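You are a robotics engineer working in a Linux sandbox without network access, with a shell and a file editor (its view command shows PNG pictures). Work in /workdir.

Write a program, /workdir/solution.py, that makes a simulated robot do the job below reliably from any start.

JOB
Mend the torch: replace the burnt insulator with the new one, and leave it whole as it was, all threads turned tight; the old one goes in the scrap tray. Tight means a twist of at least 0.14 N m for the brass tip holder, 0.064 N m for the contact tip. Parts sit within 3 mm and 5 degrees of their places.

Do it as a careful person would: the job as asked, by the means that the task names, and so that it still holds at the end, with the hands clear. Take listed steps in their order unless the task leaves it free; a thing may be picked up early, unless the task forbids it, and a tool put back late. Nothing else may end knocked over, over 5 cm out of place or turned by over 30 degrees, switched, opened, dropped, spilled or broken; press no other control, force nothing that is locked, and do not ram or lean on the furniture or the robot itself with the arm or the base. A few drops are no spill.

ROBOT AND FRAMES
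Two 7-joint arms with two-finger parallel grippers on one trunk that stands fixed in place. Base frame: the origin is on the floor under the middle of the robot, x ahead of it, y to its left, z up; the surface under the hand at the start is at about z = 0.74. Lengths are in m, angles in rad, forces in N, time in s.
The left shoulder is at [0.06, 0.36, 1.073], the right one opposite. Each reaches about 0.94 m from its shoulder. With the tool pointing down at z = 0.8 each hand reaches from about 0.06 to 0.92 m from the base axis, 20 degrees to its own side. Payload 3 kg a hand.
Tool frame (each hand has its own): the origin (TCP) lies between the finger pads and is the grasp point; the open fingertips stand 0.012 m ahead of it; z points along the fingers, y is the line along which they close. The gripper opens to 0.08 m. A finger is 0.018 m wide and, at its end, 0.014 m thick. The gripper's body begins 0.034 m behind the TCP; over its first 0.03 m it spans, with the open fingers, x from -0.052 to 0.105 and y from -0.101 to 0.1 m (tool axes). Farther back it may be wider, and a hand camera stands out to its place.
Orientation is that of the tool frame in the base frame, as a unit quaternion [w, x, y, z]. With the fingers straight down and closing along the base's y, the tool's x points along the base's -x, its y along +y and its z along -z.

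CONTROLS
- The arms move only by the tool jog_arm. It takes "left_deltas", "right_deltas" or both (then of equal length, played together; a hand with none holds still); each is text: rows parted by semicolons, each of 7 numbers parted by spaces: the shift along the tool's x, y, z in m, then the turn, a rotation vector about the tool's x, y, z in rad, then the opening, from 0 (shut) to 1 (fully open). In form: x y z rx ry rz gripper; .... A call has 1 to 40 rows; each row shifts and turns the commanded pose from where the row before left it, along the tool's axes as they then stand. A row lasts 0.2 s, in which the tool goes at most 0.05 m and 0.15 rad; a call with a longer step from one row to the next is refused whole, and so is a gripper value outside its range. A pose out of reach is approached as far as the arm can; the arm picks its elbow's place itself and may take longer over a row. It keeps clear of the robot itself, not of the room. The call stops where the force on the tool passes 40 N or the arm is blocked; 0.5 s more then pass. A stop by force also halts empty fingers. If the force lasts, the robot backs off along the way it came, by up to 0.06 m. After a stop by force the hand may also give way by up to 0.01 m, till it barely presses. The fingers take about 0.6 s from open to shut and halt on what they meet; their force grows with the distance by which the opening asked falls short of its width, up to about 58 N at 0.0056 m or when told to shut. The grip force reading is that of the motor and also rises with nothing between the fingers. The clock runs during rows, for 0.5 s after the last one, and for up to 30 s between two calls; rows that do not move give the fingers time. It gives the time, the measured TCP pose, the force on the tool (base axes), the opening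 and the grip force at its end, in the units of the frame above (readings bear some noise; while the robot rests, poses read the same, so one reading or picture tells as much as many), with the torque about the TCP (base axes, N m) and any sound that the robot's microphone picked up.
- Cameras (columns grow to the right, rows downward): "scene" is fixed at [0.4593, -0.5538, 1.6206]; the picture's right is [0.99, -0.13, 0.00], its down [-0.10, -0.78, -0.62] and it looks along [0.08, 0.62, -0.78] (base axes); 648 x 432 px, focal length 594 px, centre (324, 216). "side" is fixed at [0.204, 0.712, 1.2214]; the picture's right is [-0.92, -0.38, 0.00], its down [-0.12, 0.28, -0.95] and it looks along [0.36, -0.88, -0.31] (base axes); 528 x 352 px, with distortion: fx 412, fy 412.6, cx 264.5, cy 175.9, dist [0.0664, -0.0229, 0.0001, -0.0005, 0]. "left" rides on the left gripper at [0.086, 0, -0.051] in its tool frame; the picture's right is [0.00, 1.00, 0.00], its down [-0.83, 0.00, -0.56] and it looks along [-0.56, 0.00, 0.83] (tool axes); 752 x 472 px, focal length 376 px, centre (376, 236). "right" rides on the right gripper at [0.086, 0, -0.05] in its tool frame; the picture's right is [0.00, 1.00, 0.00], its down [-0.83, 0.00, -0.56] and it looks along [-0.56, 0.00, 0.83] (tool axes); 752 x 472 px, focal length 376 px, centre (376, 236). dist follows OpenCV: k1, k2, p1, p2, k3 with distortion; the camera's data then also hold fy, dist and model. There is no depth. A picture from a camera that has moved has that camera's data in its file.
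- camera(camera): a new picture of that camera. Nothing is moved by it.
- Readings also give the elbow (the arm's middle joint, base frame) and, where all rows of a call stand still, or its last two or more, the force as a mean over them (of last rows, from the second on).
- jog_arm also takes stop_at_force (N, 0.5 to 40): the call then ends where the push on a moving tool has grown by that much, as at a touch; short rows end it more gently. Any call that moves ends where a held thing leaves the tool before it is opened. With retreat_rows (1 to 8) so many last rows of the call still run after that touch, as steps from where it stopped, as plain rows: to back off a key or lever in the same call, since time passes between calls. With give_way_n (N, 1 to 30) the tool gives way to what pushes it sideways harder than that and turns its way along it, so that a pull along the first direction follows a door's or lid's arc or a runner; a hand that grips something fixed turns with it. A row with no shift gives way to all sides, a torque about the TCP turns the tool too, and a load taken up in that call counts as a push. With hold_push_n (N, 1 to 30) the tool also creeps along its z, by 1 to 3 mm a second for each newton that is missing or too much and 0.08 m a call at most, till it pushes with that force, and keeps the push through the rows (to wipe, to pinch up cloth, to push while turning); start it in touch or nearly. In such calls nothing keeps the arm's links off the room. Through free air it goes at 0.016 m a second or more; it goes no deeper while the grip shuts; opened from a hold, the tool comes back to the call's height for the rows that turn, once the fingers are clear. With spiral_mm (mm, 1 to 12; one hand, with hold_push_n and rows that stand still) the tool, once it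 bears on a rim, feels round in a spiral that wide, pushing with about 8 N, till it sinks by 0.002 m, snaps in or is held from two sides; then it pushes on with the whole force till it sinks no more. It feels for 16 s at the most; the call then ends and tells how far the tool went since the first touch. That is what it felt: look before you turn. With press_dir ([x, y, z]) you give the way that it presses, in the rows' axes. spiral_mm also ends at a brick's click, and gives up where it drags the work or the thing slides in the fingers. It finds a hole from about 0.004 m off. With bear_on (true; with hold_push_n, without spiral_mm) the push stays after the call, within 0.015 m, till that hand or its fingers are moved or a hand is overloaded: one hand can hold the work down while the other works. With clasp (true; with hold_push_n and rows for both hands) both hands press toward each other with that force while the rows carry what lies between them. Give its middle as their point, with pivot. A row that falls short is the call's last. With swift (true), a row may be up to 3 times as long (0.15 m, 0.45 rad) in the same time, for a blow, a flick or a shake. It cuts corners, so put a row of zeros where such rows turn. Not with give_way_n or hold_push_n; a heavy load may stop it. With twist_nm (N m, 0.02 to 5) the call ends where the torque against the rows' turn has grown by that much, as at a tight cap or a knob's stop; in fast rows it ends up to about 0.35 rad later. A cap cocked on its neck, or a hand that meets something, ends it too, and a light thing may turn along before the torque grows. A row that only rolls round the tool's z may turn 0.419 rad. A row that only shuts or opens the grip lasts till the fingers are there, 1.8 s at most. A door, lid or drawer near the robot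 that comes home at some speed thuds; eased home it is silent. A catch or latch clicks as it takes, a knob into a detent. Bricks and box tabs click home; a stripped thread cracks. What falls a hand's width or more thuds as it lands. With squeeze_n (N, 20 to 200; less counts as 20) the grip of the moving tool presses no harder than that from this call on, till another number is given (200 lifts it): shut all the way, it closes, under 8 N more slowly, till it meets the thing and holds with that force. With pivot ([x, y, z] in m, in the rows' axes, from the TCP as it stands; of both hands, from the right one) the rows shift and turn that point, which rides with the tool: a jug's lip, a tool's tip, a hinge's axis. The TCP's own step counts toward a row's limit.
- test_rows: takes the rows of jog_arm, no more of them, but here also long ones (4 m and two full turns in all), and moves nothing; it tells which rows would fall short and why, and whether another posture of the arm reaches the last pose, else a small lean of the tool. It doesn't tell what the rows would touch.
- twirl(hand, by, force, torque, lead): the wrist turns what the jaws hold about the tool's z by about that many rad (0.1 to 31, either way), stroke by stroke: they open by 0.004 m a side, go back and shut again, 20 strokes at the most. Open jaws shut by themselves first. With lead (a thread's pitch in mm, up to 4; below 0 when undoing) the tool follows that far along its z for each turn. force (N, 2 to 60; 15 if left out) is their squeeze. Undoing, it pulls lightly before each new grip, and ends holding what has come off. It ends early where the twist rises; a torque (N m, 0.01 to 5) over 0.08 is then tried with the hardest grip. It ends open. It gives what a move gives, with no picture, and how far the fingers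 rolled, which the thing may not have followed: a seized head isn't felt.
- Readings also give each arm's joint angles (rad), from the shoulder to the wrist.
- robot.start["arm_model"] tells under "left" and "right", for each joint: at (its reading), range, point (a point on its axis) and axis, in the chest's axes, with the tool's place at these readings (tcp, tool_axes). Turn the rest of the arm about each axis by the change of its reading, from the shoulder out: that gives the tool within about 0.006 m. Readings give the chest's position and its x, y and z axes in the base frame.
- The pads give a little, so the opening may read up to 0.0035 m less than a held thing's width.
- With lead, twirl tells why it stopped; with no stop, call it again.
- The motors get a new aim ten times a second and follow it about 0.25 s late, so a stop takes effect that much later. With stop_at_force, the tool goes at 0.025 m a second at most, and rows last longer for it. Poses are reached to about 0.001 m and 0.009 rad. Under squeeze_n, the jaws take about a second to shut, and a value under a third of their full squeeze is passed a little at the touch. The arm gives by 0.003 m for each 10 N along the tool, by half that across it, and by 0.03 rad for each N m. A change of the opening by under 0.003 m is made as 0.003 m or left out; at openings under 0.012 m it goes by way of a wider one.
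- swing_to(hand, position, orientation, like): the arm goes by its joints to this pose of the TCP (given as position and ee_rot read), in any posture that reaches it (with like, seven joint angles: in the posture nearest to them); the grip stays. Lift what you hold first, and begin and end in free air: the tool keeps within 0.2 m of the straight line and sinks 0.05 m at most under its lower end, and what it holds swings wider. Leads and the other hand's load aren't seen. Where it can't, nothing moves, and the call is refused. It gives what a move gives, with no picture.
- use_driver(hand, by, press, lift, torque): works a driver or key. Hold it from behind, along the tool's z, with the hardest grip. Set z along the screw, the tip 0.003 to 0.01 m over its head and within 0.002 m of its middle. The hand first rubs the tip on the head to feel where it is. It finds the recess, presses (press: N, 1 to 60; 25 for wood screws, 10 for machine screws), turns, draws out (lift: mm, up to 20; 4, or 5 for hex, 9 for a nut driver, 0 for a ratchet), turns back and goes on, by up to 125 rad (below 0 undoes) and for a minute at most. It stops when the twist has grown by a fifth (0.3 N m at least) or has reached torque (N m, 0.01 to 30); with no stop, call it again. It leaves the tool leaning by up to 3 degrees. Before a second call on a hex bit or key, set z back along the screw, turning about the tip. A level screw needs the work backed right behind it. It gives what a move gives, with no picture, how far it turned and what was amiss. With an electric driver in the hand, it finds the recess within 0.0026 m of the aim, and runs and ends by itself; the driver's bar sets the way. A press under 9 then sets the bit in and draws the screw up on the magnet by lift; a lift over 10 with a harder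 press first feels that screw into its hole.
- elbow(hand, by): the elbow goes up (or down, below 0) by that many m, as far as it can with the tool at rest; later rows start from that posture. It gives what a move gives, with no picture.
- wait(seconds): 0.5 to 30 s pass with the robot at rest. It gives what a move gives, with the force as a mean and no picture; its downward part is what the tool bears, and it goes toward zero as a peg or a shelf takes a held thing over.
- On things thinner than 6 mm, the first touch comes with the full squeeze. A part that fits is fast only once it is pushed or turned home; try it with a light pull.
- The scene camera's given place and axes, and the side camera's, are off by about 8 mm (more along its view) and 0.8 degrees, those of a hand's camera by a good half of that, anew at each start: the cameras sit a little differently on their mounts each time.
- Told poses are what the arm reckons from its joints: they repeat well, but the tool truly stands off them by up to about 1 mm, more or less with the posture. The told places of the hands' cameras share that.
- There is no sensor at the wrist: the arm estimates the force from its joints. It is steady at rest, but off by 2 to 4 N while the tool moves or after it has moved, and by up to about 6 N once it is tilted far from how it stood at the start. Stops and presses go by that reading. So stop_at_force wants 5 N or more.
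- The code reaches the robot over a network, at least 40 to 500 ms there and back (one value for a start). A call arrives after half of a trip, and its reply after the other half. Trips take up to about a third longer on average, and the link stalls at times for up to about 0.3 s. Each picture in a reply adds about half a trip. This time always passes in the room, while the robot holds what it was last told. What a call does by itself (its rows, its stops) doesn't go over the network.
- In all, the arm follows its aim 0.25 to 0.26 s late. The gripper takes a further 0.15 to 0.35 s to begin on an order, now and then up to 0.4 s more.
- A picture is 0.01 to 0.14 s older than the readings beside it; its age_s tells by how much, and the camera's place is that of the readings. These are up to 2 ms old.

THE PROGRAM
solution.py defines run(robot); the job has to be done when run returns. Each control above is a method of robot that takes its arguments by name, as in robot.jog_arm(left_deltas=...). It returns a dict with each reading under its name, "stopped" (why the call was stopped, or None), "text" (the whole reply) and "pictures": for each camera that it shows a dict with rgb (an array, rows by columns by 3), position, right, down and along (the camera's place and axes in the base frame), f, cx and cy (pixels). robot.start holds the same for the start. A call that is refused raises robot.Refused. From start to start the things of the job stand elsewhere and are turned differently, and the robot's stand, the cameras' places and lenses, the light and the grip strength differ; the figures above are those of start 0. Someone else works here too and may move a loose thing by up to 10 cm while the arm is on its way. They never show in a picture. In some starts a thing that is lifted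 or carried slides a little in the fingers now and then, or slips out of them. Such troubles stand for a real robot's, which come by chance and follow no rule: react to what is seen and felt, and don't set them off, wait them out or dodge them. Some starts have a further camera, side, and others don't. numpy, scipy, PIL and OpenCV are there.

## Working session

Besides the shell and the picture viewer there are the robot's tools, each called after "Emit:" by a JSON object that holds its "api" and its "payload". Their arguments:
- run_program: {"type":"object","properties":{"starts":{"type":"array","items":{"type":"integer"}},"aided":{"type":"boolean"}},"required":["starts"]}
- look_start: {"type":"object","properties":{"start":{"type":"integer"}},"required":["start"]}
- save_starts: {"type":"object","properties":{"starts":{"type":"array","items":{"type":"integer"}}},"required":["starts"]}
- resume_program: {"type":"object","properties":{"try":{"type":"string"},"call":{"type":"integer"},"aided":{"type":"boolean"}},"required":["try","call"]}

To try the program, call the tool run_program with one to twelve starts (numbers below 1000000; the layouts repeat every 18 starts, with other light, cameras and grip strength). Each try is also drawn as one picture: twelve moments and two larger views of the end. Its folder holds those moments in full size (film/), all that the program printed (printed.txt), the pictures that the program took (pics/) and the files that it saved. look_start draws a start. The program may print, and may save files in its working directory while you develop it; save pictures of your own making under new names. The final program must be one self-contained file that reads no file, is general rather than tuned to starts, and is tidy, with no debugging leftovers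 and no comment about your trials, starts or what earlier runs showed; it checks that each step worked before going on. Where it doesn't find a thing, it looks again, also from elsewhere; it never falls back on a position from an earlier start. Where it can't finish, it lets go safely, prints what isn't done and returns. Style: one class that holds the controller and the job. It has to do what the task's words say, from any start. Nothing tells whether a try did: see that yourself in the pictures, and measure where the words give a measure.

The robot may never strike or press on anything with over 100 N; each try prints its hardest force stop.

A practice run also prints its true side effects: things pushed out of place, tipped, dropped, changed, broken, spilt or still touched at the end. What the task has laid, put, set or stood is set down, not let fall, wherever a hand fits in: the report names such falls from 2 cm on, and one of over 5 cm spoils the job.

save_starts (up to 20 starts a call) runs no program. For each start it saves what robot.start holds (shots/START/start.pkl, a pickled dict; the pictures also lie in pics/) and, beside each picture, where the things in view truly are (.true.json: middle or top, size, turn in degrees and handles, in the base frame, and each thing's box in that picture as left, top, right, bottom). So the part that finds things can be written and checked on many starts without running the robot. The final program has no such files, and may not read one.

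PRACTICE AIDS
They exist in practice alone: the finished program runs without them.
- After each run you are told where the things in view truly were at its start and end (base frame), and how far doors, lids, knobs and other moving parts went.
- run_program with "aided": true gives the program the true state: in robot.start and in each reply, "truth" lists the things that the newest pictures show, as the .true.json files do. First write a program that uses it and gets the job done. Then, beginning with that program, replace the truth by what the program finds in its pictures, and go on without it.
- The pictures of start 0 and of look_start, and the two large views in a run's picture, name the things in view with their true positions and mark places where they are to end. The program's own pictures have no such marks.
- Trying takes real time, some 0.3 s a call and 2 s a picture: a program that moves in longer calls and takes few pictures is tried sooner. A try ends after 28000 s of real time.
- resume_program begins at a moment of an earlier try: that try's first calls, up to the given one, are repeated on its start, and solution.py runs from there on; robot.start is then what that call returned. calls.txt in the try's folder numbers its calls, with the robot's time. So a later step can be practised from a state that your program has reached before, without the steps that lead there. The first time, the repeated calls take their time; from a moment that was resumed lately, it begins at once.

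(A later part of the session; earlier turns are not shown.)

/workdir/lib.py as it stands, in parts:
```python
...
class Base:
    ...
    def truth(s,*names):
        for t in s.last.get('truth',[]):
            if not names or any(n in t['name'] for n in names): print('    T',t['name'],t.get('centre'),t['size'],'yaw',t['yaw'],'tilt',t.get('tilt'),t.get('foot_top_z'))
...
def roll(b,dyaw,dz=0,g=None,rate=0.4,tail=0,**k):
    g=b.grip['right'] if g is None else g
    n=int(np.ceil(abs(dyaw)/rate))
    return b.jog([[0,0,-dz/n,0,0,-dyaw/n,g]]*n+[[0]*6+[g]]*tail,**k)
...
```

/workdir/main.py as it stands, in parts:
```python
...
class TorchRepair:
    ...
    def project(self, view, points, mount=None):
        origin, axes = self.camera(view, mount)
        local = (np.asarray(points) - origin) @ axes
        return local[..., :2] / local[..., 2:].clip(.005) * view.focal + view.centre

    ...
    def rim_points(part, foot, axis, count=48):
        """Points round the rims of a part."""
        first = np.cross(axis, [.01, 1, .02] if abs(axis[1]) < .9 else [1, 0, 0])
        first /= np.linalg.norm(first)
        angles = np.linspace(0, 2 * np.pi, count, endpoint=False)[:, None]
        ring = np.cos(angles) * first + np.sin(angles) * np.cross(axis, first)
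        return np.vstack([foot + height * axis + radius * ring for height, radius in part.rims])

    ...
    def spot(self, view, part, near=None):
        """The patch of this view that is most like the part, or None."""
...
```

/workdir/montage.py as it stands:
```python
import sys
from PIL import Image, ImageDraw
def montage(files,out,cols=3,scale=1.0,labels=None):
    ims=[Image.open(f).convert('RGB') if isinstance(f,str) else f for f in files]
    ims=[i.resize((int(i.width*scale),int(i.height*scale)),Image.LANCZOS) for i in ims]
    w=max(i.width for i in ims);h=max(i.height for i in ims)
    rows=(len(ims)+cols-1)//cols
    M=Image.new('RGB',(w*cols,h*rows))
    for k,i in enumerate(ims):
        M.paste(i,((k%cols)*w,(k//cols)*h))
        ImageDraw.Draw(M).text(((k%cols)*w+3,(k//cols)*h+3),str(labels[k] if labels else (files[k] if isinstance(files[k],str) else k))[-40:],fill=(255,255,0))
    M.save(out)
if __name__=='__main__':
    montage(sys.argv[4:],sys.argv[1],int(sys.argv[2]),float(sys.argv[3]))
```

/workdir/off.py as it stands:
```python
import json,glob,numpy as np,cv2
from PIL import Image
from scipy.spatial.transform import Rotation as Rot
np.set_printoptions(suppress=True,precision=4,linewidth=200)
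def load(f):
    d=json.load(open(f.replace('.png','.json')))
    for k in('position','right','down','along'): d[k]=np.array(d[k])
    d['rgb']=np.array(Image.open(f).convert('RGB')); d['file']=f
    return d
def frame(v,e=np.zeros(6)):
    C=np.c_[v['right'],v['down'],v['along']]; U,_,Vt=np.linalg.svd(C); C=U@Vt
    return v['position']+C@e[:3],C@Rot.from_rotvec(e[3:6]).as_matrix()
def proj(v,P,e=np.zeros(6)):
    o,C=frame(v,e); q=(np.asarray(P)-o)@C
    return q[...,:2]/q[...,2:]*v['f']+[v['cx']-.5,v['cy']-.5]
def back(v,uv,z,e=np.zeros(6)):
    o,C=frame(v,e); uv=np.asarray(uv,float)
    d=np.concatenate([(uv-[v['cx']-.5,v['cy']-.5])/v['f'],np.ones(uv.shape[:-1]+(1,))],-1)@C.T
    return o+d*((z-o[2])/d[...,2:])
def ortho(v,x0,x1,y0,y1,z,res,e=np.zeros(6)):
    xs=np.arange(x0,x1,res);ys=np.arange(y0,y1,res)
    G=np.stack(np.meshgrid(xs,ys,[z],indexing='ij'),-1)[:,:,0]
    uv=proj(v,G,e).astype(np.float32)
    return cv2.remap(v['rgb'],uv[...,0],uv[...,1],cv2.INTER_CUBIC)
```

View /workdir/runs/015_start0/film.png

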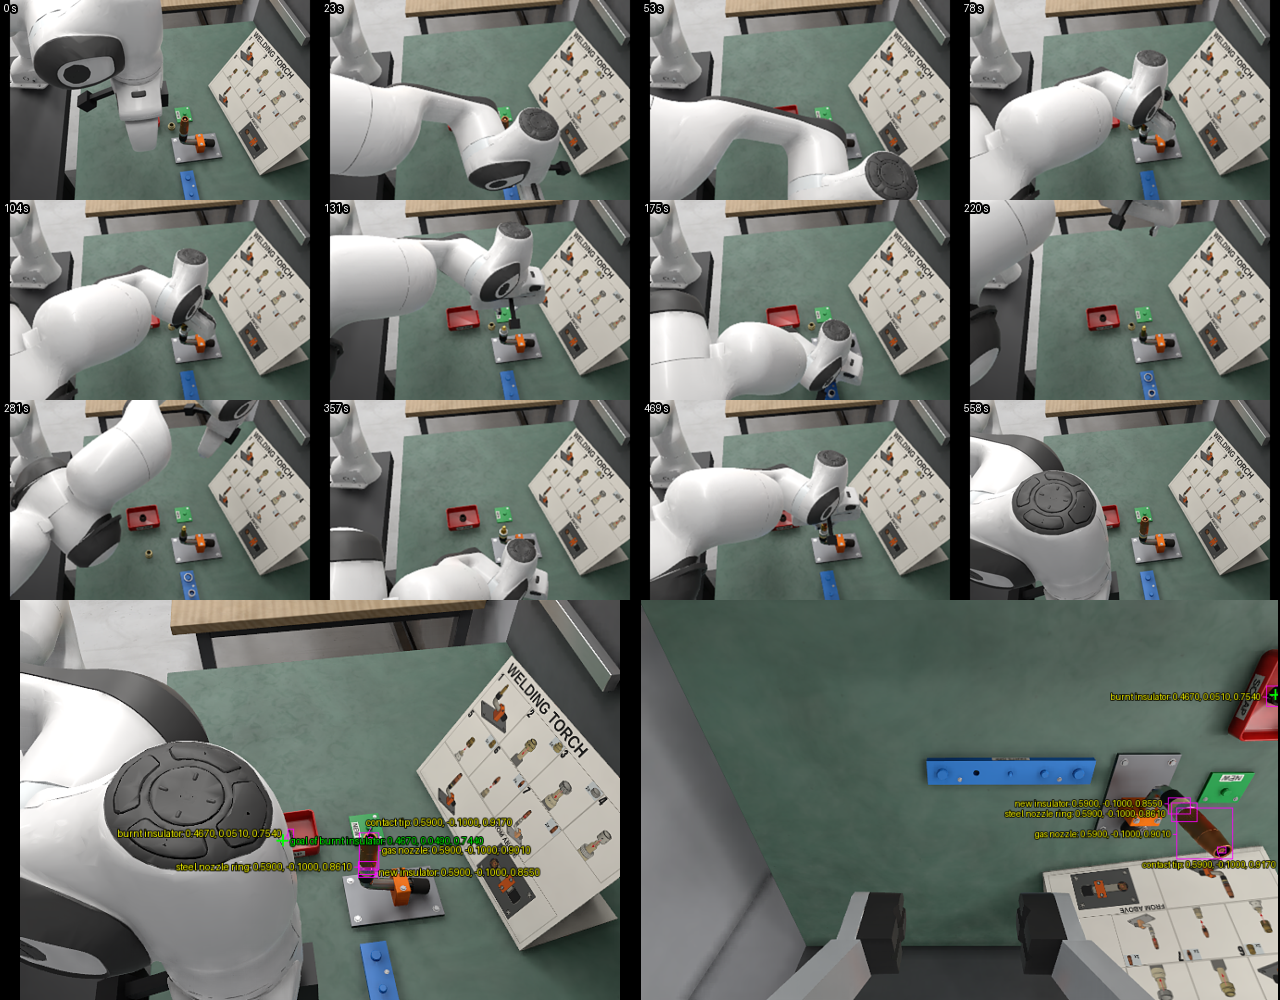

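```bash
cd /workdir && cat > lg.py <<'E'
import pickle,sys,glob,numpy as np
from scipy.spatial.transform import Rotation as Rot
np.set_printoptions(suppress=True,precision=1,linewidth=220)
N={'gas nozzle':('gas nozzle',.0345),'tip holder':('brass tip holder',.0125),'diffuser':('diffuser',.009),'nozzle ring':('steel nozzle ring',.0055),'burnt insulator':('burnt insulator',.01),'new insulator':('new insulator',.01)}
def rd(n): 
    d=glob.glob('runs/%03d_*'%int(n))[0]; return d,pickle.load(open(d+'/log.pkl','rb'))
if __name__=='__main__':
  d,L=rd(sys.argv[1]); a,b=(int(sys.argv[2]),int(sys.argv[3])) if len(sys.argv)>2 else (0,9999)
  watch=sys.argv[4:] 
  for e in L:
    if not a<=e['n']<=b: continue
    o=e['out']; s='%d %s %s'%(e['n'],e['call'][:4],'/'.join(w for w in e['where'][:-1] if w not in('run','jog','<module>')))[:48]
    s=s.ljust(48)
    h='left' if 'left_deltas' in e['args'] or e['args'].get('hand')=='left' else 'right'
    if h+'_position' in o:
        p=np.array(o[h+'_position']);R=Rot.from_quat(np.roll(o[h+'_ee_rot'],-1)).as_matrix()
        s+=' t%.0f %s p%s y%.2f F%s g%.1f/%.0f'%(o['time'],h[0],p*1000,np.arctan2(-R[0,1],R[1,1]),np.array(o[h+'_wrist_force']),o[h+'_finger_gap']*1000,o[h+'_grip_force'])
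    for t in o.get('truth',[]):
        if 'centre' in t and ((e['held'] and N[e['held'][0]][0] in t['name']) or any(w in t['name'] for w in watch)):
            s+=' |%s %s y%d t%s'%(t['name'][:5],(np.array(t['centre'])*1000).astype(int),t['yaw'],t.get('tilt'))
            if e['held'] and N[e['held'][0]][0] in t['name'] and h+'_position' in o: s+=' d%s'%(((np.array(t['centre'])-p)@R-e['held'][1]-N[e['held'][0]][1]*e['held'][2])*1000)
    print(s,'STOP' if o.get('stopped') else '',*[l for l in o['text'].split('\n') if l.startswith('heard')])
E
python3 lg.py 15 56 80 brass; python3 lg.py 15 100 113 ring; python3 lg.py 15 236 290 brass contact
```

```text
56 jog_ take_off/unscrew/stroke/shut             t92 r p[ 589.7 -100.   904.7] y-1.30 F[2.4 0.2 1.2] g17.6/58 
57 jog_ take_off/unscrew/stroke/go               t96 r p[ 589.6 -100.   905.8] y-2.52 F[-0.4 -1.5  0.1] g17.6/58 
58 jog_ take_off/unscrew/stroke/set_gap          t97 r p[589.6 -99.9 905.8] y-2.53 F[-0.5 -1.1  0.5] g27.5/0 
59 jog_ take_off/unscrew/stroke/go               t100 r p[589.7 -99.7 906.2] y-1.30 F[0.5 0.5 0.9] g27.5/0 
60 jog_ take_off/unscrew/stroke/shut             t101 r p[589.4 -99.4 906.6] y-1.29 F[0.5 1.5 1.1] g17.6/58 
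61 jog_ take_off/unscrew/stroke/go               t104 r p[589.6 -99.7 907.7] y-2.53 F[ 1.  -0.2  0.4] g17.6/59 
62 jog_ take_off/unscrew/is_fast/go              t106 r p[589.7 -99.8 911.1] y-2.53 F[ 0.1  0.  -0.1] g17.6/59 
63 jog_ take_off/unscrew/is_fast/go              t107 r p[590.  -99.8 907.6] y-2.53 F[-0.5 -0.5  1.5] g17.6/58 
64 jog_ take_off/go                              t108 r p[589.4 -99.7 911.4] y-2.53 F[ 0.6 -0.9  0.6] g17.6/58 
65 jog_ take_off/go                              t109 r p[ 589.4 -100.   923.6] y-2.53 F[-0.2  0.1  0.9] g17.6/58 
66 came _run_code/take_off                       |brass [ 589 -100  916] y-12 t0 
67 jog_ set_down/travel/go                       t110 r p[589.6 -99.9 982.8] y-2.53 F[ 0.3 -0.8  1.3] g17.6/58 |brass [ 589 -100  975] y-12 t0 d[-0.5 -0.3  0.8] 
68 jog_ set_down/travel/go                       t115 r p[ 589.6 -320.4  983.8] y0.81 F[-0.1  0.8  0. ] g17.6/58 |brass [ 590 -320  976] y179 t0 d[-0.6 -0.   0.8] 
69 jog_ set_down/travel/go                       t117 r p[ 589.6 -319.4  787.7] y0.81 F[-1.2 -1.3  2.1] g17.4/58 |brass [ 590 -319  779] y-178 t1 d[-0.6 -0.   1.7] 
70 came _run_code/set_down                       |brass [ 590 -319  778] y-178 t1 
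71 jog_ set_down/lower/go                        t120 r p[ 589.6 -320.2  773.5] y0.81 F[0.9 0.7 2.1] g17.4/58 |brass [ 590 -320  765] y-178 t1 d[-0.4 -0.2  1.5] STOP
72 jog_ set_down/lower/go                        t121 r p[ 589.6 -320.3  773.5] y0.81 F[0.6 0.4 2.2] g17.4/59 |brass [ 590 -320  765] y-178 t1 d[-0.5 -0.1  1.5] STOP
73 jog_ set_down/lower/go                        t123 r p[ 589.6 -320.3  773.5] y0.81 F[0.7 0.5 2.2] g17.4/58 |brass [ 590 -320  765] y-178 t1 d[-0.5 -0.1  1.5] STOP
74 jog_ set_down/lower/go                        t124 r p[ 589.6 -320.3  773.5] y0.81 F[0.6 0.5 2.4] g17.4/58 |brass [ 590 -320  765] y-178 t1 d[-0.5 -0.1  1.5] STOP
75 jog_ set_down/let_go/set_gap                  t125 r p[ 589.6 -320.3  773.5] y0.81 F[0.8 0.6 2.2] g27.5/0 |brass [ 590 -320  764] y-178 t0 d[-0.5 -0.1  2.5] 
76 jog_ set_down/go                              t127 r p[ 589.5 -320.2  825.4] y0.81 F[-0.4 -0.9  0.4] g27.5/0 |brass [ 590 -320  764] y-178 t0 
77 jog_ take_off/travel/go                       t129 r p[ 590.  -320.6  980.8] y0.81 F[ 0.1 -0.5  1.1] g27.5/0 |brass [ 590 -320  764] y-178 t0 
78 swin take_off/travel                          t130 r p[ 589.8 -320.1  980.9] y0.81 F[-0.1  0.2  1.8] g27.5/0 |brass [ 590 -320  764] y-178 t0 
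79 jog_ take_off/travel/go                       t131 r p[588.8 -99.9 981.2] y1.56 F[-0.1 -0.2  1. ] g27.5/0 |brass [ 590 -320  764] y-178 t0 
80 jog_ take_off/travel/go                       t132 r p[589.2 -99.7 966.1] y1.55 F[-0.8  0.2  2.3] g27.5/0 |brass [ 590 -320  764] y-178 t0 
100 jog_ take_off/take/lower/go                  t160 r p[589.5 -99.9 870. ] y1.55 F[ 0.3 -0.5  3.2] g39.5/0 |steel [ 590 -100  861] y-89 t0 
101 jog_ take_off/take/shut                      t161 r p[589.5 -99.9 870. ] y1.55 F[ 0.3 -0.4  3.2] g25.9/58 |steel [ 590 -100  862] y-89 t0 
102 jog_ take_off/go                             t164 r p[589.1 -99.9 895.7] y1.55 F[-0.7  0.9  1.6] g25.9/58 |steel [ 589 -100  887] y-89 t0 d[-0.   0.1  0.2] 
103 jog_ take_off/go                             t165 r p[ 589.6 -100.2  917.1] y1.55 F[0.5 1.3 0.8] g25.9/58 |steel [ 590 -100  909] y-89 t0 d[-0.3 -0.4 -0.4] 
104 came _run_code/take_off                      |steel [ 590 -100  909] y-89 t0 
105 jog_ set_down/travel/go                      t166 r p[ 589.4 -100.4  977.6] y1.56 F[-0.3  0.7  1.5] g25.9/58 |steel [ 590 -100  969] y-89 t0 d[-0.5 -0.6  0.1] 
106 jog_ set_down/travel/go                      t168 r p[ 588.7 -209.9  978. ] y1.10 F[-0.5  0.4  0.7] g25.9/58 |steel [ 589 -210  969] y-115 t0 d[-0.1 -0.3  0.5] 
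107 jog_ set_down/travel/go                      t169 r p[ 589.3 -209.4  781.6] y1.10 F[-0.4  0.   1.4] g25.8/58 |steel [ 590 -209  771] y-116 t1 d[-0.8 -0.4  2.1] 
108 came _run_code/set_down                      |steel [ 590 -210  771] y-116 t1 
109 jog_ set_down/lower/go                       t172 r p[ 589.6 -210.2  768.6] y1.10 F[-1.5 -0.1  3. ] g25.8/58 |steel [ 590 -210  758] y-116 t1 d[-0.5 -0.2  2.1] STOP
110 jog_ set_down/lower/go                       t173 r p[ 589.8 -210.2  768.6] y1.10 F[-2.9 -0.6  7.5] g25.8/58 |steel [ 590 -210  758] y-116 t1 d[-0.4 -0.1  2.1] 
111 jog_ set_down/let_go/set_gap                 t175 r p[ 589.7 -210.3  768.6] y1.10 F[-1.4 -0.4  2.6] g36.6/0 |steel [ 590 -211  757] y-117 t0 d[ 0.4 -0.6  3.1] 
112 jog_ set_down/go                             t176 r p[ 589.5 -210.2  784.9] y1.10 F[-1.   0.9  1.3] g36.6/0 |steel [ 590 -211  757] y-117 t0 
113 jog_ take_off/travel/go                      t178 r p[ 589.1 -209.8  980.4] y1.10 F[-0.8  0.6  1.1] g36.6/0 |steel [ 590 -211  757] y-117 t0 
236 jog_ put_on/travel/go                        t393 r p[589.1 -99.8 969.9] y-2.53 F[-0.5  1.   1.7] g17.6/58 |brass [ 589 -100  963] y-9 t1 d[-0.1  0.1 -0. ] |conta [ 589 -100  985] y-9 t1 
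237 jog_ put_on/go                               t395 r p[589.2 -99.4 915.3] y-2.53 F[-0.4  0.7  1.9] g17.6/58 |brass [ 589 -100  909] y-9 t1 d[-0.4  0.4 -0.6] |conta [ 589 -100  930] y-9 t1 
238 came _run_code/put_on                        |brass [ 589 -100  909] y-9 t1 |conta [ 589 -100  930] y-9 t1 
239 jog_ put_on/lower/go                         t397 r p[589.9 -99.5 906.7] y-2.53 F[-1.5 -0.4  1.1] g17.6/58 |brass [ 590 -100  900] y-9 t0 d[-0.1  0.4 -0.2] |conta [ 590 -100  922] y-9 t0 STOP
240 jog_ put_on/screw_on/go                      t401 r p[589.6 -99.6 905.3] y-1.28 F[-1.4  1.2  1.6] g17.4/58 |brass [ 590 -100  899] y63 t0 d[-0.4  0.3 -0.6] |conta [ 590 -100  920] y63 t0 
241 jog_ put_on/screw_on/stroke/set_gap          t402 r p[589.6 -99.6 905.3] y-1.29 F[-1.   0.4  2.4] g27.5/0 |brass [ 590 -100  899] y62 t0 |conta [ 590 -100  920] y62 t0 
242 jog_ put_on/screw_on/stroke/go               t406 r p[589.7 -99.9 905.1] y-2.51 F[0.7 0.2 1.2] g27.5/0 |brass [ 590 -100  899] y62 t0 |conta [ 590 -100  920] y62 t0 
243 jog_ put_on/screw_on/stroke/shut             t407 r p[589.5 -99.6 905.1] y-2.53 F[-0.6  0.9  0. ] g18.1/17 |brass [ 590 -100  899] y62 t0 |conta [ 590 -100  920] y62 t0 
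244 jog_ put_on/screw_on/stroke/go               t410 r p[ 589.8 -100.   903.7] y-1.30 F[-0.9  1.8  3.3] g17.9/18 |brass [ 590 -100  898] y135 t0 |conta [ 590 -100  919] y135 t0 
245 came put_on/screw_on                         |brass [ 590 -100  898] y135 t0 |conta [ 590 -100  919] y135 t0 
246 jog_ put_on/screw_on/stroke/set_gap          t412 r p[ 589.8 -100.1  903.7] y-1.29 F[-0.6  0.9  2. ] g28.0/0 |brass [ 590 -100  898] y135 t0 |conta [ 590 -100  919] y135 t0 
247 jog_ put_on/screw_on/stroke/go               t415 r p[589.6 -99.5 904. ] y-2.52 F[ 0.2 -0.6  2.2] g28.0/0 |brass [ 590 -100  898] y135 t0 |conta [ 590 -100  919] y135 t0 
248 jog_ put_on/screw_on/stroke/shut             t417 r p[589.7 -99.8 904.2] y-2.52 F[-0.6 -1.   1.4] g18.1/18 |brass [ 590 -100  898] y135 t0 |conta [ 590 -100  919] y135 t0 
249 jog_ put_on/screw_on/stroke/go               t421 r p[589.7 -99.8 902. ] y-1.29 F[0.2 0.2 0.2] g17.9/17 |brass [ 590 -100  896] y-152 t0 |conta [ 590 -100  918] y-152 t0 
250 came put_on/screw_on                         |brass [ 590 -100  896] y-152 t0 |conta [ 590 -100  918] y-152 t0 
251 jog_ put_on/screw_on/stroke/set_gap          t422 r p[589.7 -99.8 902. ] y-1.29 F[-0.3 -0.2  0.2] g28.0/0 |brass [ 590 -100  896] y-152 t0 |conta [ 590 -100  918] y-152 t0 
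252 jog_ put_on/screw_on/stroke/go               t425 r p[589.  -99.6 902.8] y-2.52 F[-1.2  0.8  2.2] g28.0/0 |brass [ 590 -100  896] y-152 t0 |conta [ 590 -100  918] y-152 t0 
253 jog_ put_on/screw_on/stroke/shut             t427 r p[ 589.5 -100.   902.9] y-2.52 F[-1.7 -0.6  1.8] g17.9/17 |brass [ 590 -100  896] y-152 t0 |conta [ 590 -100  918] y-152 t0 
254 jog_ put_on/screw_on/stroke/go               t430 r p[589.6 -99.4 902.2] y-1.30 F[-1.3  1.1  1.5] g18.2/18 |brass [ 590 -100  895] y-13 t0 |conta [ 590 -100  917] y-13 t0 
255 came put_on/screw_on                         |brass [ 590 -100  895] y-13 t0 |conta [ 590 -100  917] y-13 t0 
256 jog_ put_on/screw_on/stroke/set_gap          t432 r p[589.6 -99.4 902.2] y-1.29 F[-1.   0.5  1.5] g28.2/0 |brass [ 590 -100  895] y-13 t0 |conta [ 590 -100  917] y-13 t0 
257 jog_ put_on/screw_on/stroke/go               t435 r p[589.1 -99.7 902.7] y-2.52 F[-0.1  1.   1.8] g28.2/0 |brass [ 590 -100  895] y-13 t0 |conta [ 590 -100  917] y-13 t0 
258 jog_ put_on/screw_on/stroke/shut             t436 r p[589.3 -99.8 902.4] y-2.52 F[-1.2  1.1  1.9] g18.1/17 |brass [ 590 -100  895] y-13 t0 |conta [ 590 -100  917] y-13 t0 
259 jog_ put_on/screw_on/stroke/go               t440 r p[589.8 -99.8 902.1] y-1.29 F[-0.1  0.1  1.8] g18.2/18 |brass [ 590 -100  895] y-14 t0 |conta [ 590 -100  917] y-14 t0 
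260 came put_on/screw_on                         |brass [ 590 -100  895] y-14 t0 |conta [ 590 -100  917] y-14 t0 
261 jog_ put_on/screw_on/shut                    t441 r p[589.8 -99.8 902.1] y-1.29 F[-0.8 -0.2  2.4] g17.6/54 |brass [ 590 -100  895] y-14 t0 |conta [ 590 -100  917] y-14 t0 
262 jog_ put_on/screw_on/is_fast/go              t442 r p[589.8 -99.8 902.1] y-1.29 F[ 2.4  2.1 -7.3] g17.6/54 |brass [ 590 -100  895] y-14 t0 |conta [ 590 -100  917] y-14 t0 
263 jog_ put_on/screw_on/is_fast/go              t444 r p[589.8 -99.8 902.1] y-1.29 F[ 1.7  0.3 -0.3] g17.6/55 |brass [ 590 -100  895] y-14 t0 |conta [ 590 -100  917] y-14 t0 
264 jog_ put_on/tighten/set_gap                  t447 r p[ 589.7 -100.1  900.9] y-1.29 F[-0.7  0.4  1.5] g27.5/0 |brass [ 590 -100  895] y-14 t0 |conta [ 590 -100  917] y-14 t0 
265 jog_ put_on/tighten/go                       t452 r p[589.4 -99.9 902.5] y1.56 F[-0.7  0.1  1. ] g27.5/0 |brass [ 590 -100  895] y-14 t0 |conta [ 590 -100  917] y-14 t0 
266 twir _run_code/put_on                        t464 r p[589.7 -99.8 902.7] y1.48 F[-0.8  0.1  1.7] g28.5/0 |brass [ 590 -100  895] y-16 t0 |conta [ 590 -100  917] y-16 t0 STOP
267 jog_ put_on/tighten/set_gap                  t465 r p[589.7 -99.8 902.7] y1.48 F[-0.7  0.1  1.7] g28.5/0 |brass [ 590 -100  895] y-16 t0 |conta [ 590 -100  917] y-16 t0 
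268 jog_ put_on/tighten/go                       t466 r p[589.3 -99.9 956.3] y1.48 F[0.5 1.2 1.1] g28.5/0 |brass [ 590 -100  895] y-16 t0 |conta [ 590 -100  917] y-16 t0 
269 swin put_on/tighten                          t467 r p[589.4 -99.9 956. ] y1.48 F[0.3 1.2 1.1] g28.5/0 |brass [ 590 -100  895] y-16 t0 |conta [ 590 -100  917] y-16 t0 
270 jog_ put_on/tighten/go                       t469 r p[589.5 -99.8 902. ] y1.55 F[0.2 1.2 1.9] g28.5/0 |brass [ 590 -100  895] y-16 t0 |conta [ 590 -100  917] y-16 t0 
271 jog_ put_on/tighten/shut                     t470 r p[589.8 -99.8 902.2] y1.55 F[1.1 1.7 1.5] g17.3/58 |brass [ 590 -100  895] y-16 t0 |conta [ 590 -100  917] y-16 t0 
272 jog_ put_on/tighten/go                       t474 r p[ 589.5 -100.   902.1] y0.36 F[-2.1  1.   2.1] g17.4/58 |brass [ 590 -100  895] y-22 t0 |conta [ 590 -100  917] y-22 t0 
273 jog_ put_on/tighten/set_gap                  t475 r p[ 589.6 -100.   902.1] y0.36 F[-2.2  0.4  2.1] g27.5/0 |brass [ 590 -100  895] y-22 t0 |conta [ 590 -100  917] y-22 t0 
274 jog_ put_on/tighten/go                       t478 r p[ 589.  -100.1  922.1] y1.56 F[-2.4  0.4  1.8] g27.5/0 |brass [ 590 -100  895] y-22 t0 |conta [ 590 -100  917] y-22 t0 
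275 twir _run_code/put_on                        t490 r p[ 589.6 -100.5  921.8] y1.50 F[-1.7  1.   0.7] g19.2/0 |brass [ 590 -100  895] y-22 t0 |conta [ 590 -100  917] y-19 t0 STOP
276 jog_ put_on/tighten/set_gap                  t491 r p[ 589.6 -100.5  921.8] y1.50 F[-1.7  0.9  0.8] g28.2/0 |brass [ 590 -100  895] y-22 t0 |conta [ 590 -100  917] y-19 t0 
277 jog_ put_on/tighten/go                       t492 r p[ 589.2 -100.4  956.4] y1.50 F[-0.6 -0.4  1. ] g28.2/0 |brass [ 590 -100  895] y-22 t0 |conta [ 590 -100  917] y-19 t0 
278 swin put_on/tighten                          t493 r p[ 589.3 -100.4  956.2] y1.50 F[-0.5 -0.4  1. ] g28.2/0 |brass [ 590 -100  895] y-22 t0 |conta [ 590 -100  917] y-19 t0 
279 jog_ put_on/tighten/go                       t494 r p[ 588.6 -100.   921.3] y1.56 F[-0.5 -0.1  1.4] g28.2/0 |brass [ 590 -100  895] y-22 t0 |conta [ 590 -100  917] y-19 t0 
280 jog_ put_on/tighten/shut                     t496 r p[589.8 -99.7 921.9] y1.56 F[3.1 0.  1.9] g11.0/58 |brass [ 590 -100  895] y-22 t0 |conta [ 590 -100  917] y-19 t0 
281 jog_ put_on/tighten/go                       t499 r p[589.4 -99.8 921.7] y0.36 F[-0.9 -0.2  1.1] g11.0/58 |brass [ 590 -100  895] y-23 t0 |conta [ 590 -100  917] y-23 t0 
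282 jog_ put_on/tighten/set_gap                  t501 r p[589.4 -99.9 921.7] y0.36 F[-0.8 -0.1  1.1] g28.2/0 |brass [ 590 -100  895] y-23 t0 |conta [ 590 -100  917] y-23 t0 
283 jog_ put_on/tighten/go                       t503 r p[588.9 -99.7 902.5] y1.56 F[-1.   0.7  1.5] g28.2/0 |brass [ 590 -100  895] y-23 t0 |conta [ 590 -100  917] y-23 t0 
284 jog_ put_on/tighten/shut                     t504 r p[589.7 -99.8 902.4] y1.56 F[0.6 0.6 2.4] g17.4/58 |brass [ 590 -100  895] y-23 t0 |conta [ 590 -100  917] y-23 t0 
285 jog_ put_on/tighten/go                       t508 r p[589.3 -99.9 902.2] y0.36 F[-1.5  0.3  1.9] g17.6/58 |brass [ 590 -100  895] y-24 t0 |conta [ 590 -100  917] y-24 t0 
286 jog_ put_on/tighten/set_gap                  t509 r p[589.3 -99.9 902.2] y0.36 F[-1.3  0.3  1.8] g27.5/0 |brass [ 590 -100  895] y-24 t0 |conta [ 590 -100  917] y-24 t0 
287 jog_ put_on/go                               t511 r p[ 589.2 -100.2  955.2] y0.36 F[-0.8  0.1  1.2] g27.5/0 |brass [ 590 -100  895] y-24 t0 |conta [ 590 -100  917] y-24 t0 
288 jog_ fetch/travel/go                         t512 r p[ 588.8 -100.6  970.3] y0.36 F[-0.7  0.2  1.5] g27.5/0 |brass [ 590 -100  895] y-24 t0 |conta [ 590 -100  917] y-24 t0 
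289 jog_ fetch/travel/go                         t514 r p[ 590.  -430.3  970.2] y0.61 F[-1.   0.7  1.4] g27.5/0 |brass [ 590 -100  895] y-24 t0 |conta [ 590 -100  917] y-24 t0 
290 jog_ fetch/travel/go                         t516 r p[ 590.8 -429.2  843. ] y0.60 F[-1.3  0.7  1.6] g27.5/0 |brass [ 590 -100  895] y-24 t0 |conta [ 590 -100  917] y-24 t0 
```

```bash
cd /workdir && python3 lg.py 15 128 190 new | cut -c1-200 | grep -v "travel/go"; ls runs/015_start0/pics | grep png | tr '\n' ' '
```

```text
129 came _run_code/scrap                         |new i [570  -1 750] y67 t0 |burnt [466  51 824] y-88 t0 
130 jog_ scrap/go                                t205 r p[466.4  49.6 768.6] y1.60 F[-0.8 -0.8  1.6] g25.4/58 |new i [570  -1 750] y67 t0 |burnt [467  50 765] y-87 t0 d[-0.3 -0.6 -1.2] 
131 jog_ scrap/lower/go                          t208 r p[466.3  49.8 758.8] y1.60 F[-0.5  0.8  1.2] g25.4/57 |new i [570  -1 750] y67 t0 |burnt [467  51 755] y-87 t0 d[-1.1 -0.7 -1. ] 
132 jog_ scrap/let_go/set_gap                    t209 r p[466.4  49.7 759. ] y1.60 F[-0.3  1.   1.3] g34.4/0 |new i [570  -1 750] y67 t0 |burnt [467  51 754] y-87 t0 d[-1.2 -0.6  0.2] 
133 jog_ scrap/go                                t211 r p[466.4  50.7 808.9] y1.60 F[-0.3 -0.5  1.2] g34.4/0 |new i [570  -1 750] y67 t0 
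136 came pick_up/locate/overviews                |new i [570  -1 750] y67 t0 
137 jog_ pick_up/locate/set_gap                  t218 r p[ 419.8   -0.1 1199.4] y-0.00 F[-0.5  0.9  0.8] g80.0/0 |new i [570  -1 750] y67 t0 
140 came pick_up/locate                          |new i [570  -1 750] y67 t0 
144 came pick_up/locate                          |new i [570  -1 750] y67 t0 
145 jog_ pick_up/set_gap                         t237 r p[571.9   0.9 823.3] y-0.90 F[-0.7 -0.4  0.5] g31.7/0 |new i [570  -1 750] y67 t0 
149 came _run_code/pick_up                       |new i [570  -1 750] y67 t0 
150 jog_ pick_up/take/lower/go                   t248 r p[570.3  -1.4 765.4] y1.30 F[-1.2 -0.2  0.8] g31.7/0 |new i [570  -1 750] y67 t0 
151 jog_ pick_up/take/shut                       t249 r p[570.   -1.3 765.3] y1.30 F[-0.6 -0.4  1.1] g19.5/58 |new i [571  -1 750] y67 t0 
152 jog_ pick_up/go                              t250 r p[569.8  -1.8 795.5] y1.30 F[-0.2  0.7  1.3] g19.5/58 |new i [570  -1 780] y67 t0 d[-1.1  0.   0.1] 
156 came pick_up/set_down                        |new i [ 470 -100  757] y21 t1 
157 jog_ pick_up/set_down/lower/go               t257 r p[ 470.4 -100.4  765.6] y0.50 F[-1.5  0.2  4.2] g19.4/58 |new i [ 471 -100  750] y21 t1 d[-1.   0.1  0.2] 
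158 jog_ pick_up/set_down/let_go/set_gap         t258 r p[ 470.5 -100.3  764.4] y0.50 F[-0.2  0.2  0.9] g29.4/0 |new i [ 473 -103  750] y21 t0 d[-1.2 -3.5 -1. ] 
159 jog_ pick_up/set_down/go                     t260 r p[ 470.5 -100.   792.1] y0.50 F[-1.   1.2  1.6] g29.4/0 |new i [ 473 -103  750] y21 t0 
162 came pick_up/locate/overviews                |new i [ 473 -103  750] y21 t0 
163 jog_ pick_up/locate/set_gap                  t266 r p[ 419.5   -0.9 1199.6] y0.00 F[-0.1  0.3  0.9] g80.0/0 |new i [ 473 -103  750] y21 t0 
166 came pick_up/locate                          |new i [ 473 -103  750] y21 t0 
168 came pick_up/locate                          |new i [ 473 -103  750] y21 t0 
171 came pick_up/locate/overviews                |new i [ 473 -103  750] y21 t0 
174 came pick_up/locate                          |new i [ 473 -103  750] y21 t0 
176 came pick_up/locate                          |new i [ 473 -103  750] y21 t0 
177 jog_ pick_up/set_gap                         t299 r p[ 474.6 -101.1  822.5] y0.90 F[-0.5 -0.2  0.6] g38.6/0 |new i [ 473 -103  750] y21 t0 
180 came _run_code/pick_up                       |new i [ 473 -103  750] y21 t0 
181 jog_ pick_up/take/lower/go                   t304 r p[ 472.6 -102.5  754.8] y1.00 F[-0.8  0.1  0.1] g38.6/0 |new i [ 473 -103  750] y21 t0 
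182 jog_ pick_up/take/shut                       t306 r p[ 472.7 -102.5  754.8] y1.00 F[-0.7  0.2  0. ] g25.4/58 |new i [ 473 -103  750] y21 t0 
183 jog_ pick_up/go                              t307 r p[ 472.7 -103.   784.2] y1.00 F[-0.7 -0.2  0.7] g25.4/58 |new i [ 473 -103  780] y21 t0 d[-0.2 -0.3 -0.6] 
184 came _run_module_as_main/_run_code           |new i [ 473 -103  780] y21 t0 
188 jog_ put_on/go                               t313 r p[588.8 -99.7 910.8] y1.56 F[-1.1  0.6  2.1] g25.4/58 |new i [ 589 -100  906] y53 t0 d[ 0.3 -0.2 -0. ] 
189 came _run_code/put_on                        |new i [ 589 -100  906] y53 t0 
190 jog_ put_on/lower/go                         t321 r p[589.5 -99.8 859.5] y1.56 F[0.4 0.6 3.4] g25.4/58 |new i [ 590 -100  855] y53 t0 d[ 0.2 -0.5 -0.3] 
000_left.png 000_right.png 000_scene.png 000_side.png 008_right.png 012_right.png 014_right.png 017_right.png 019_right.png 023_right.png 025_right.png 028_right.png 040_right.png 045_right.png 083_right.png 089_right.png 109_right.png 113_right.png 129_right.png 133_right.png 150_right.png 154_right.png 157_right.png 165_right.png 170_right.png 174_right.png 180_right.png 188_right.png 195_right.png 199_right.png 201_right.png 205_right.png 208_right.png 210_right.png 215_right.png 219_right.png 224_right.png 236_right.png 242_right.png 255_right.png 260_right.png 272_right.png 277_right.png 285_right.png 291_right.png 296_right.png 301_right.png 340_right.png 345_right.png 359_right.png 
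```

```bash
cd /workdir && cat > rp.py <<'E'
"""offline access to a logged run"""
import pickle,json,glob,numpy as np,cv2,importlib
from types import SimpleNamespace
from PIL import Image
import main,lg
from off import load
from montage import montage
np.set_printoptions(suppress=True,precision=4,linewidth=200)
class Run:
    def __init__(s,n):
        s.dir,s.L=lg.rd(n); s.start=int(s.dir.split('start')[1])
        txt=open(s.dir+'/printed.txt').read(); import re
        last=txt[txt.rindex('calls '):]
        num=lambda key:np.array([float(x) for x in re.search(key+r"[^\[]*\[([^\]]*)\]",last).group(1).replace(',',' ').split()])
        j=s.job=main.TorchRepair(SimpleNamespace(start=s.reading(1)))
        j.axis,j.torch,j.rack=num('axis'),num('torch'),num('rack'); j.mount={'left':num("'left'"),'right':num("'right'")}
    def reading(s,n):
        return [e['out'] for e in s.L if e['n']<=n and 'time' in e['out']][-1]
    def pics(s,where=''):
        return [e['n'] for e in s.L if e['call']=='camera' and where in '/'.join(e['where'])]
    def view(s,n):
        e=s.L[n-1]; h=e['args']['camera']; j=s.job; j.reading=s.reading(n); j.hand=h
        j.held=None
        if e['held']:
            part=[p for p in vars(main).values() if isinstance(p,main.Part) and p.name==e['held'][0]][0]
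            j.held=SimpleNamespace(part=part,width=part.width,foot=e['held'][1],axis=e['held'][2])
        v=j.view(load('%s/pics/%03d_%s.png'%(s.dir,n,h)),h); v.truth={t['name']:t for t in e['out'].get('truth',[])}; v.n=n
        return v
    def overlay(s,v,P,half=90,S=4,mask=None,dots=None):
        im=cv2.resize(v.rgb.astype(np.uint8),None,fx=S,fy=S,interpolation=cv2.INTER_CUBIC)
        uv=(s.job.project(v,P)+.5)*S-.5
        for u in uv: cv2.circle(im,tuple(int(x) for x in u.round()),1,(255,0,255),-1)
        if dots is not None:
            for u in (dots+.5)*S-.5: cv2.circle(im,tuple(int(x) for x in u.round()),1,(0,255,255),-1)
        c=((uv.max(0)+uv.min(0))/2).astype(int); h=half*S
        return Image.fromarray(im).crop((c[0]-h,c[1]-h,c[0]+h,c[1]+h))
E
cat > t2.py <<'E'
from rp import *
r=Run(15); j=r.job; ims=[]
for n in r.pics('pick_up'):
    v=r.view(n); t=v.truth.get('new insulator')
    if not t or v.origin[2]>1.1: continue
    foot=np.array(t['centre'])-[0.0005,0,0.01]; q=j.spot(v,main.NEW,foot)
    ims.append(r.overlay(v,j.rim_points(main.NEW,foot,np.array([0,0,1.])),55,dots=q and q.pixels))
montage(ims,'tmp/a.png',4)
E
python3 t2.py
```

```text
Traceback (most recent call last):
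  File "/workdir/t2.py", line 4, in <module>
    v=r.view(n); t=v.truth.get('new insulator')
  File "/workdir/rp.py", line 27, in view
    v=j.view(load('%s/pics/%03d_%s.png'%(s.dir,n,h)),h); v.truth={t['name']:t for t in e['out'].get('truth',[])}; v.n=n
             ~~~~^^^^^^^^^^^^^^^^^^^^^^^^^^^^^^^^^^^
  File "/workdir/off.py", line 6, in load
    d=json.load(open(f.replace('.png','.json')))
                ~~~~^^^^^^^^^^^^^^^^^^^^^^^^^^^
FileNotFoundError: [Errno 2] No such file or directory: 'runs/015_start0/pics/136_right.json'
```

View /workdir/tmp/a.png

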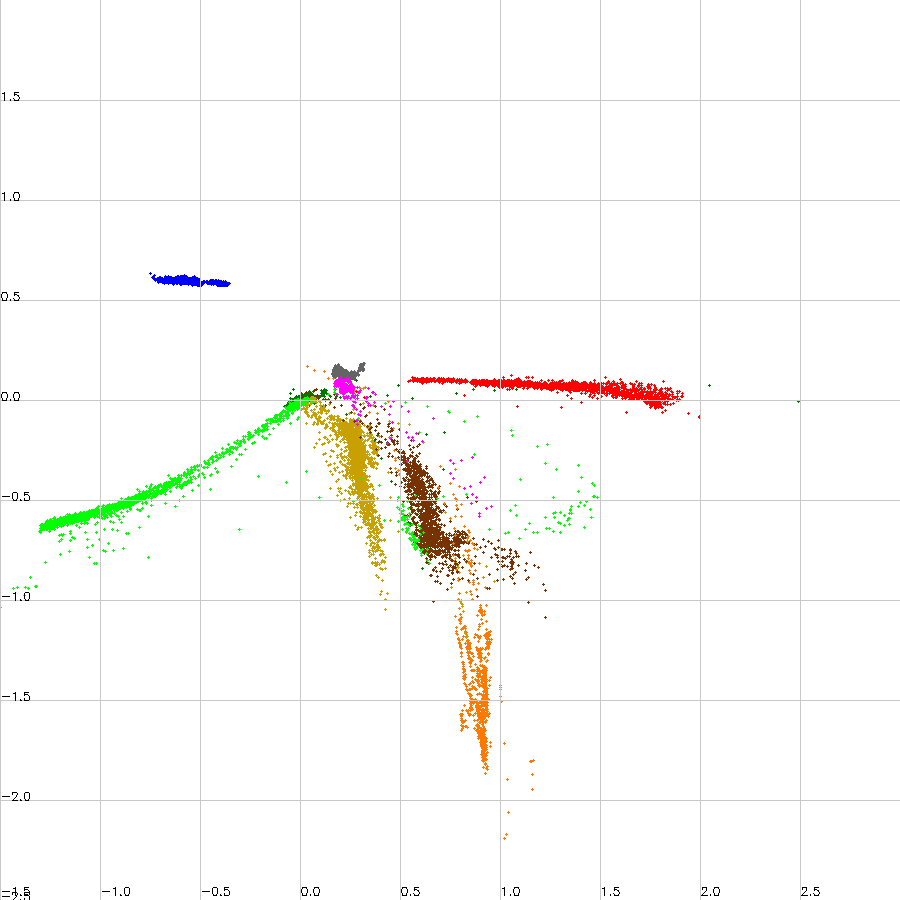

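```bash
cd /workdir && python3 - <<'E'
s=open('rp.py').read()
s=s.replace("load('%s/pics/%03d_%s.png'%(s.dir,n,h))","load(s.files[s.pics().index(n)])")
s=s.replace("        txt=open","        s.files=sorted([f for f in glob.glob(s.dir+'/pics/*.png') if '/000_' not in f],key=lambda f:int(f.split('/')[-1].split('_')[0]))\n        txt=open")
open('rp.py','w').write(s)
E
python3 t2.py; head -12 runs/015_start0/calls.txt | cut -c1-150; tail -3 runs/015_start0/calls.txt | cut -c1-150
```

```text
1 1.4 s swing_to
2 3.2 s jog_arm
3 4.1 s jog_arm
4 4.9 s jog_arm
5 5.7 s swing_to
6 7.8 s jog_arm
7 7.9 s camera
8 10.1 s jog_arm
9 12.1 s jog_arm
10 12.3 s camera
11 15.0 s jog_arm
12 15.1 s camera
313 553.9 s camera
314 555.4 s jog_arm
315 558.4 s jog_arm
```

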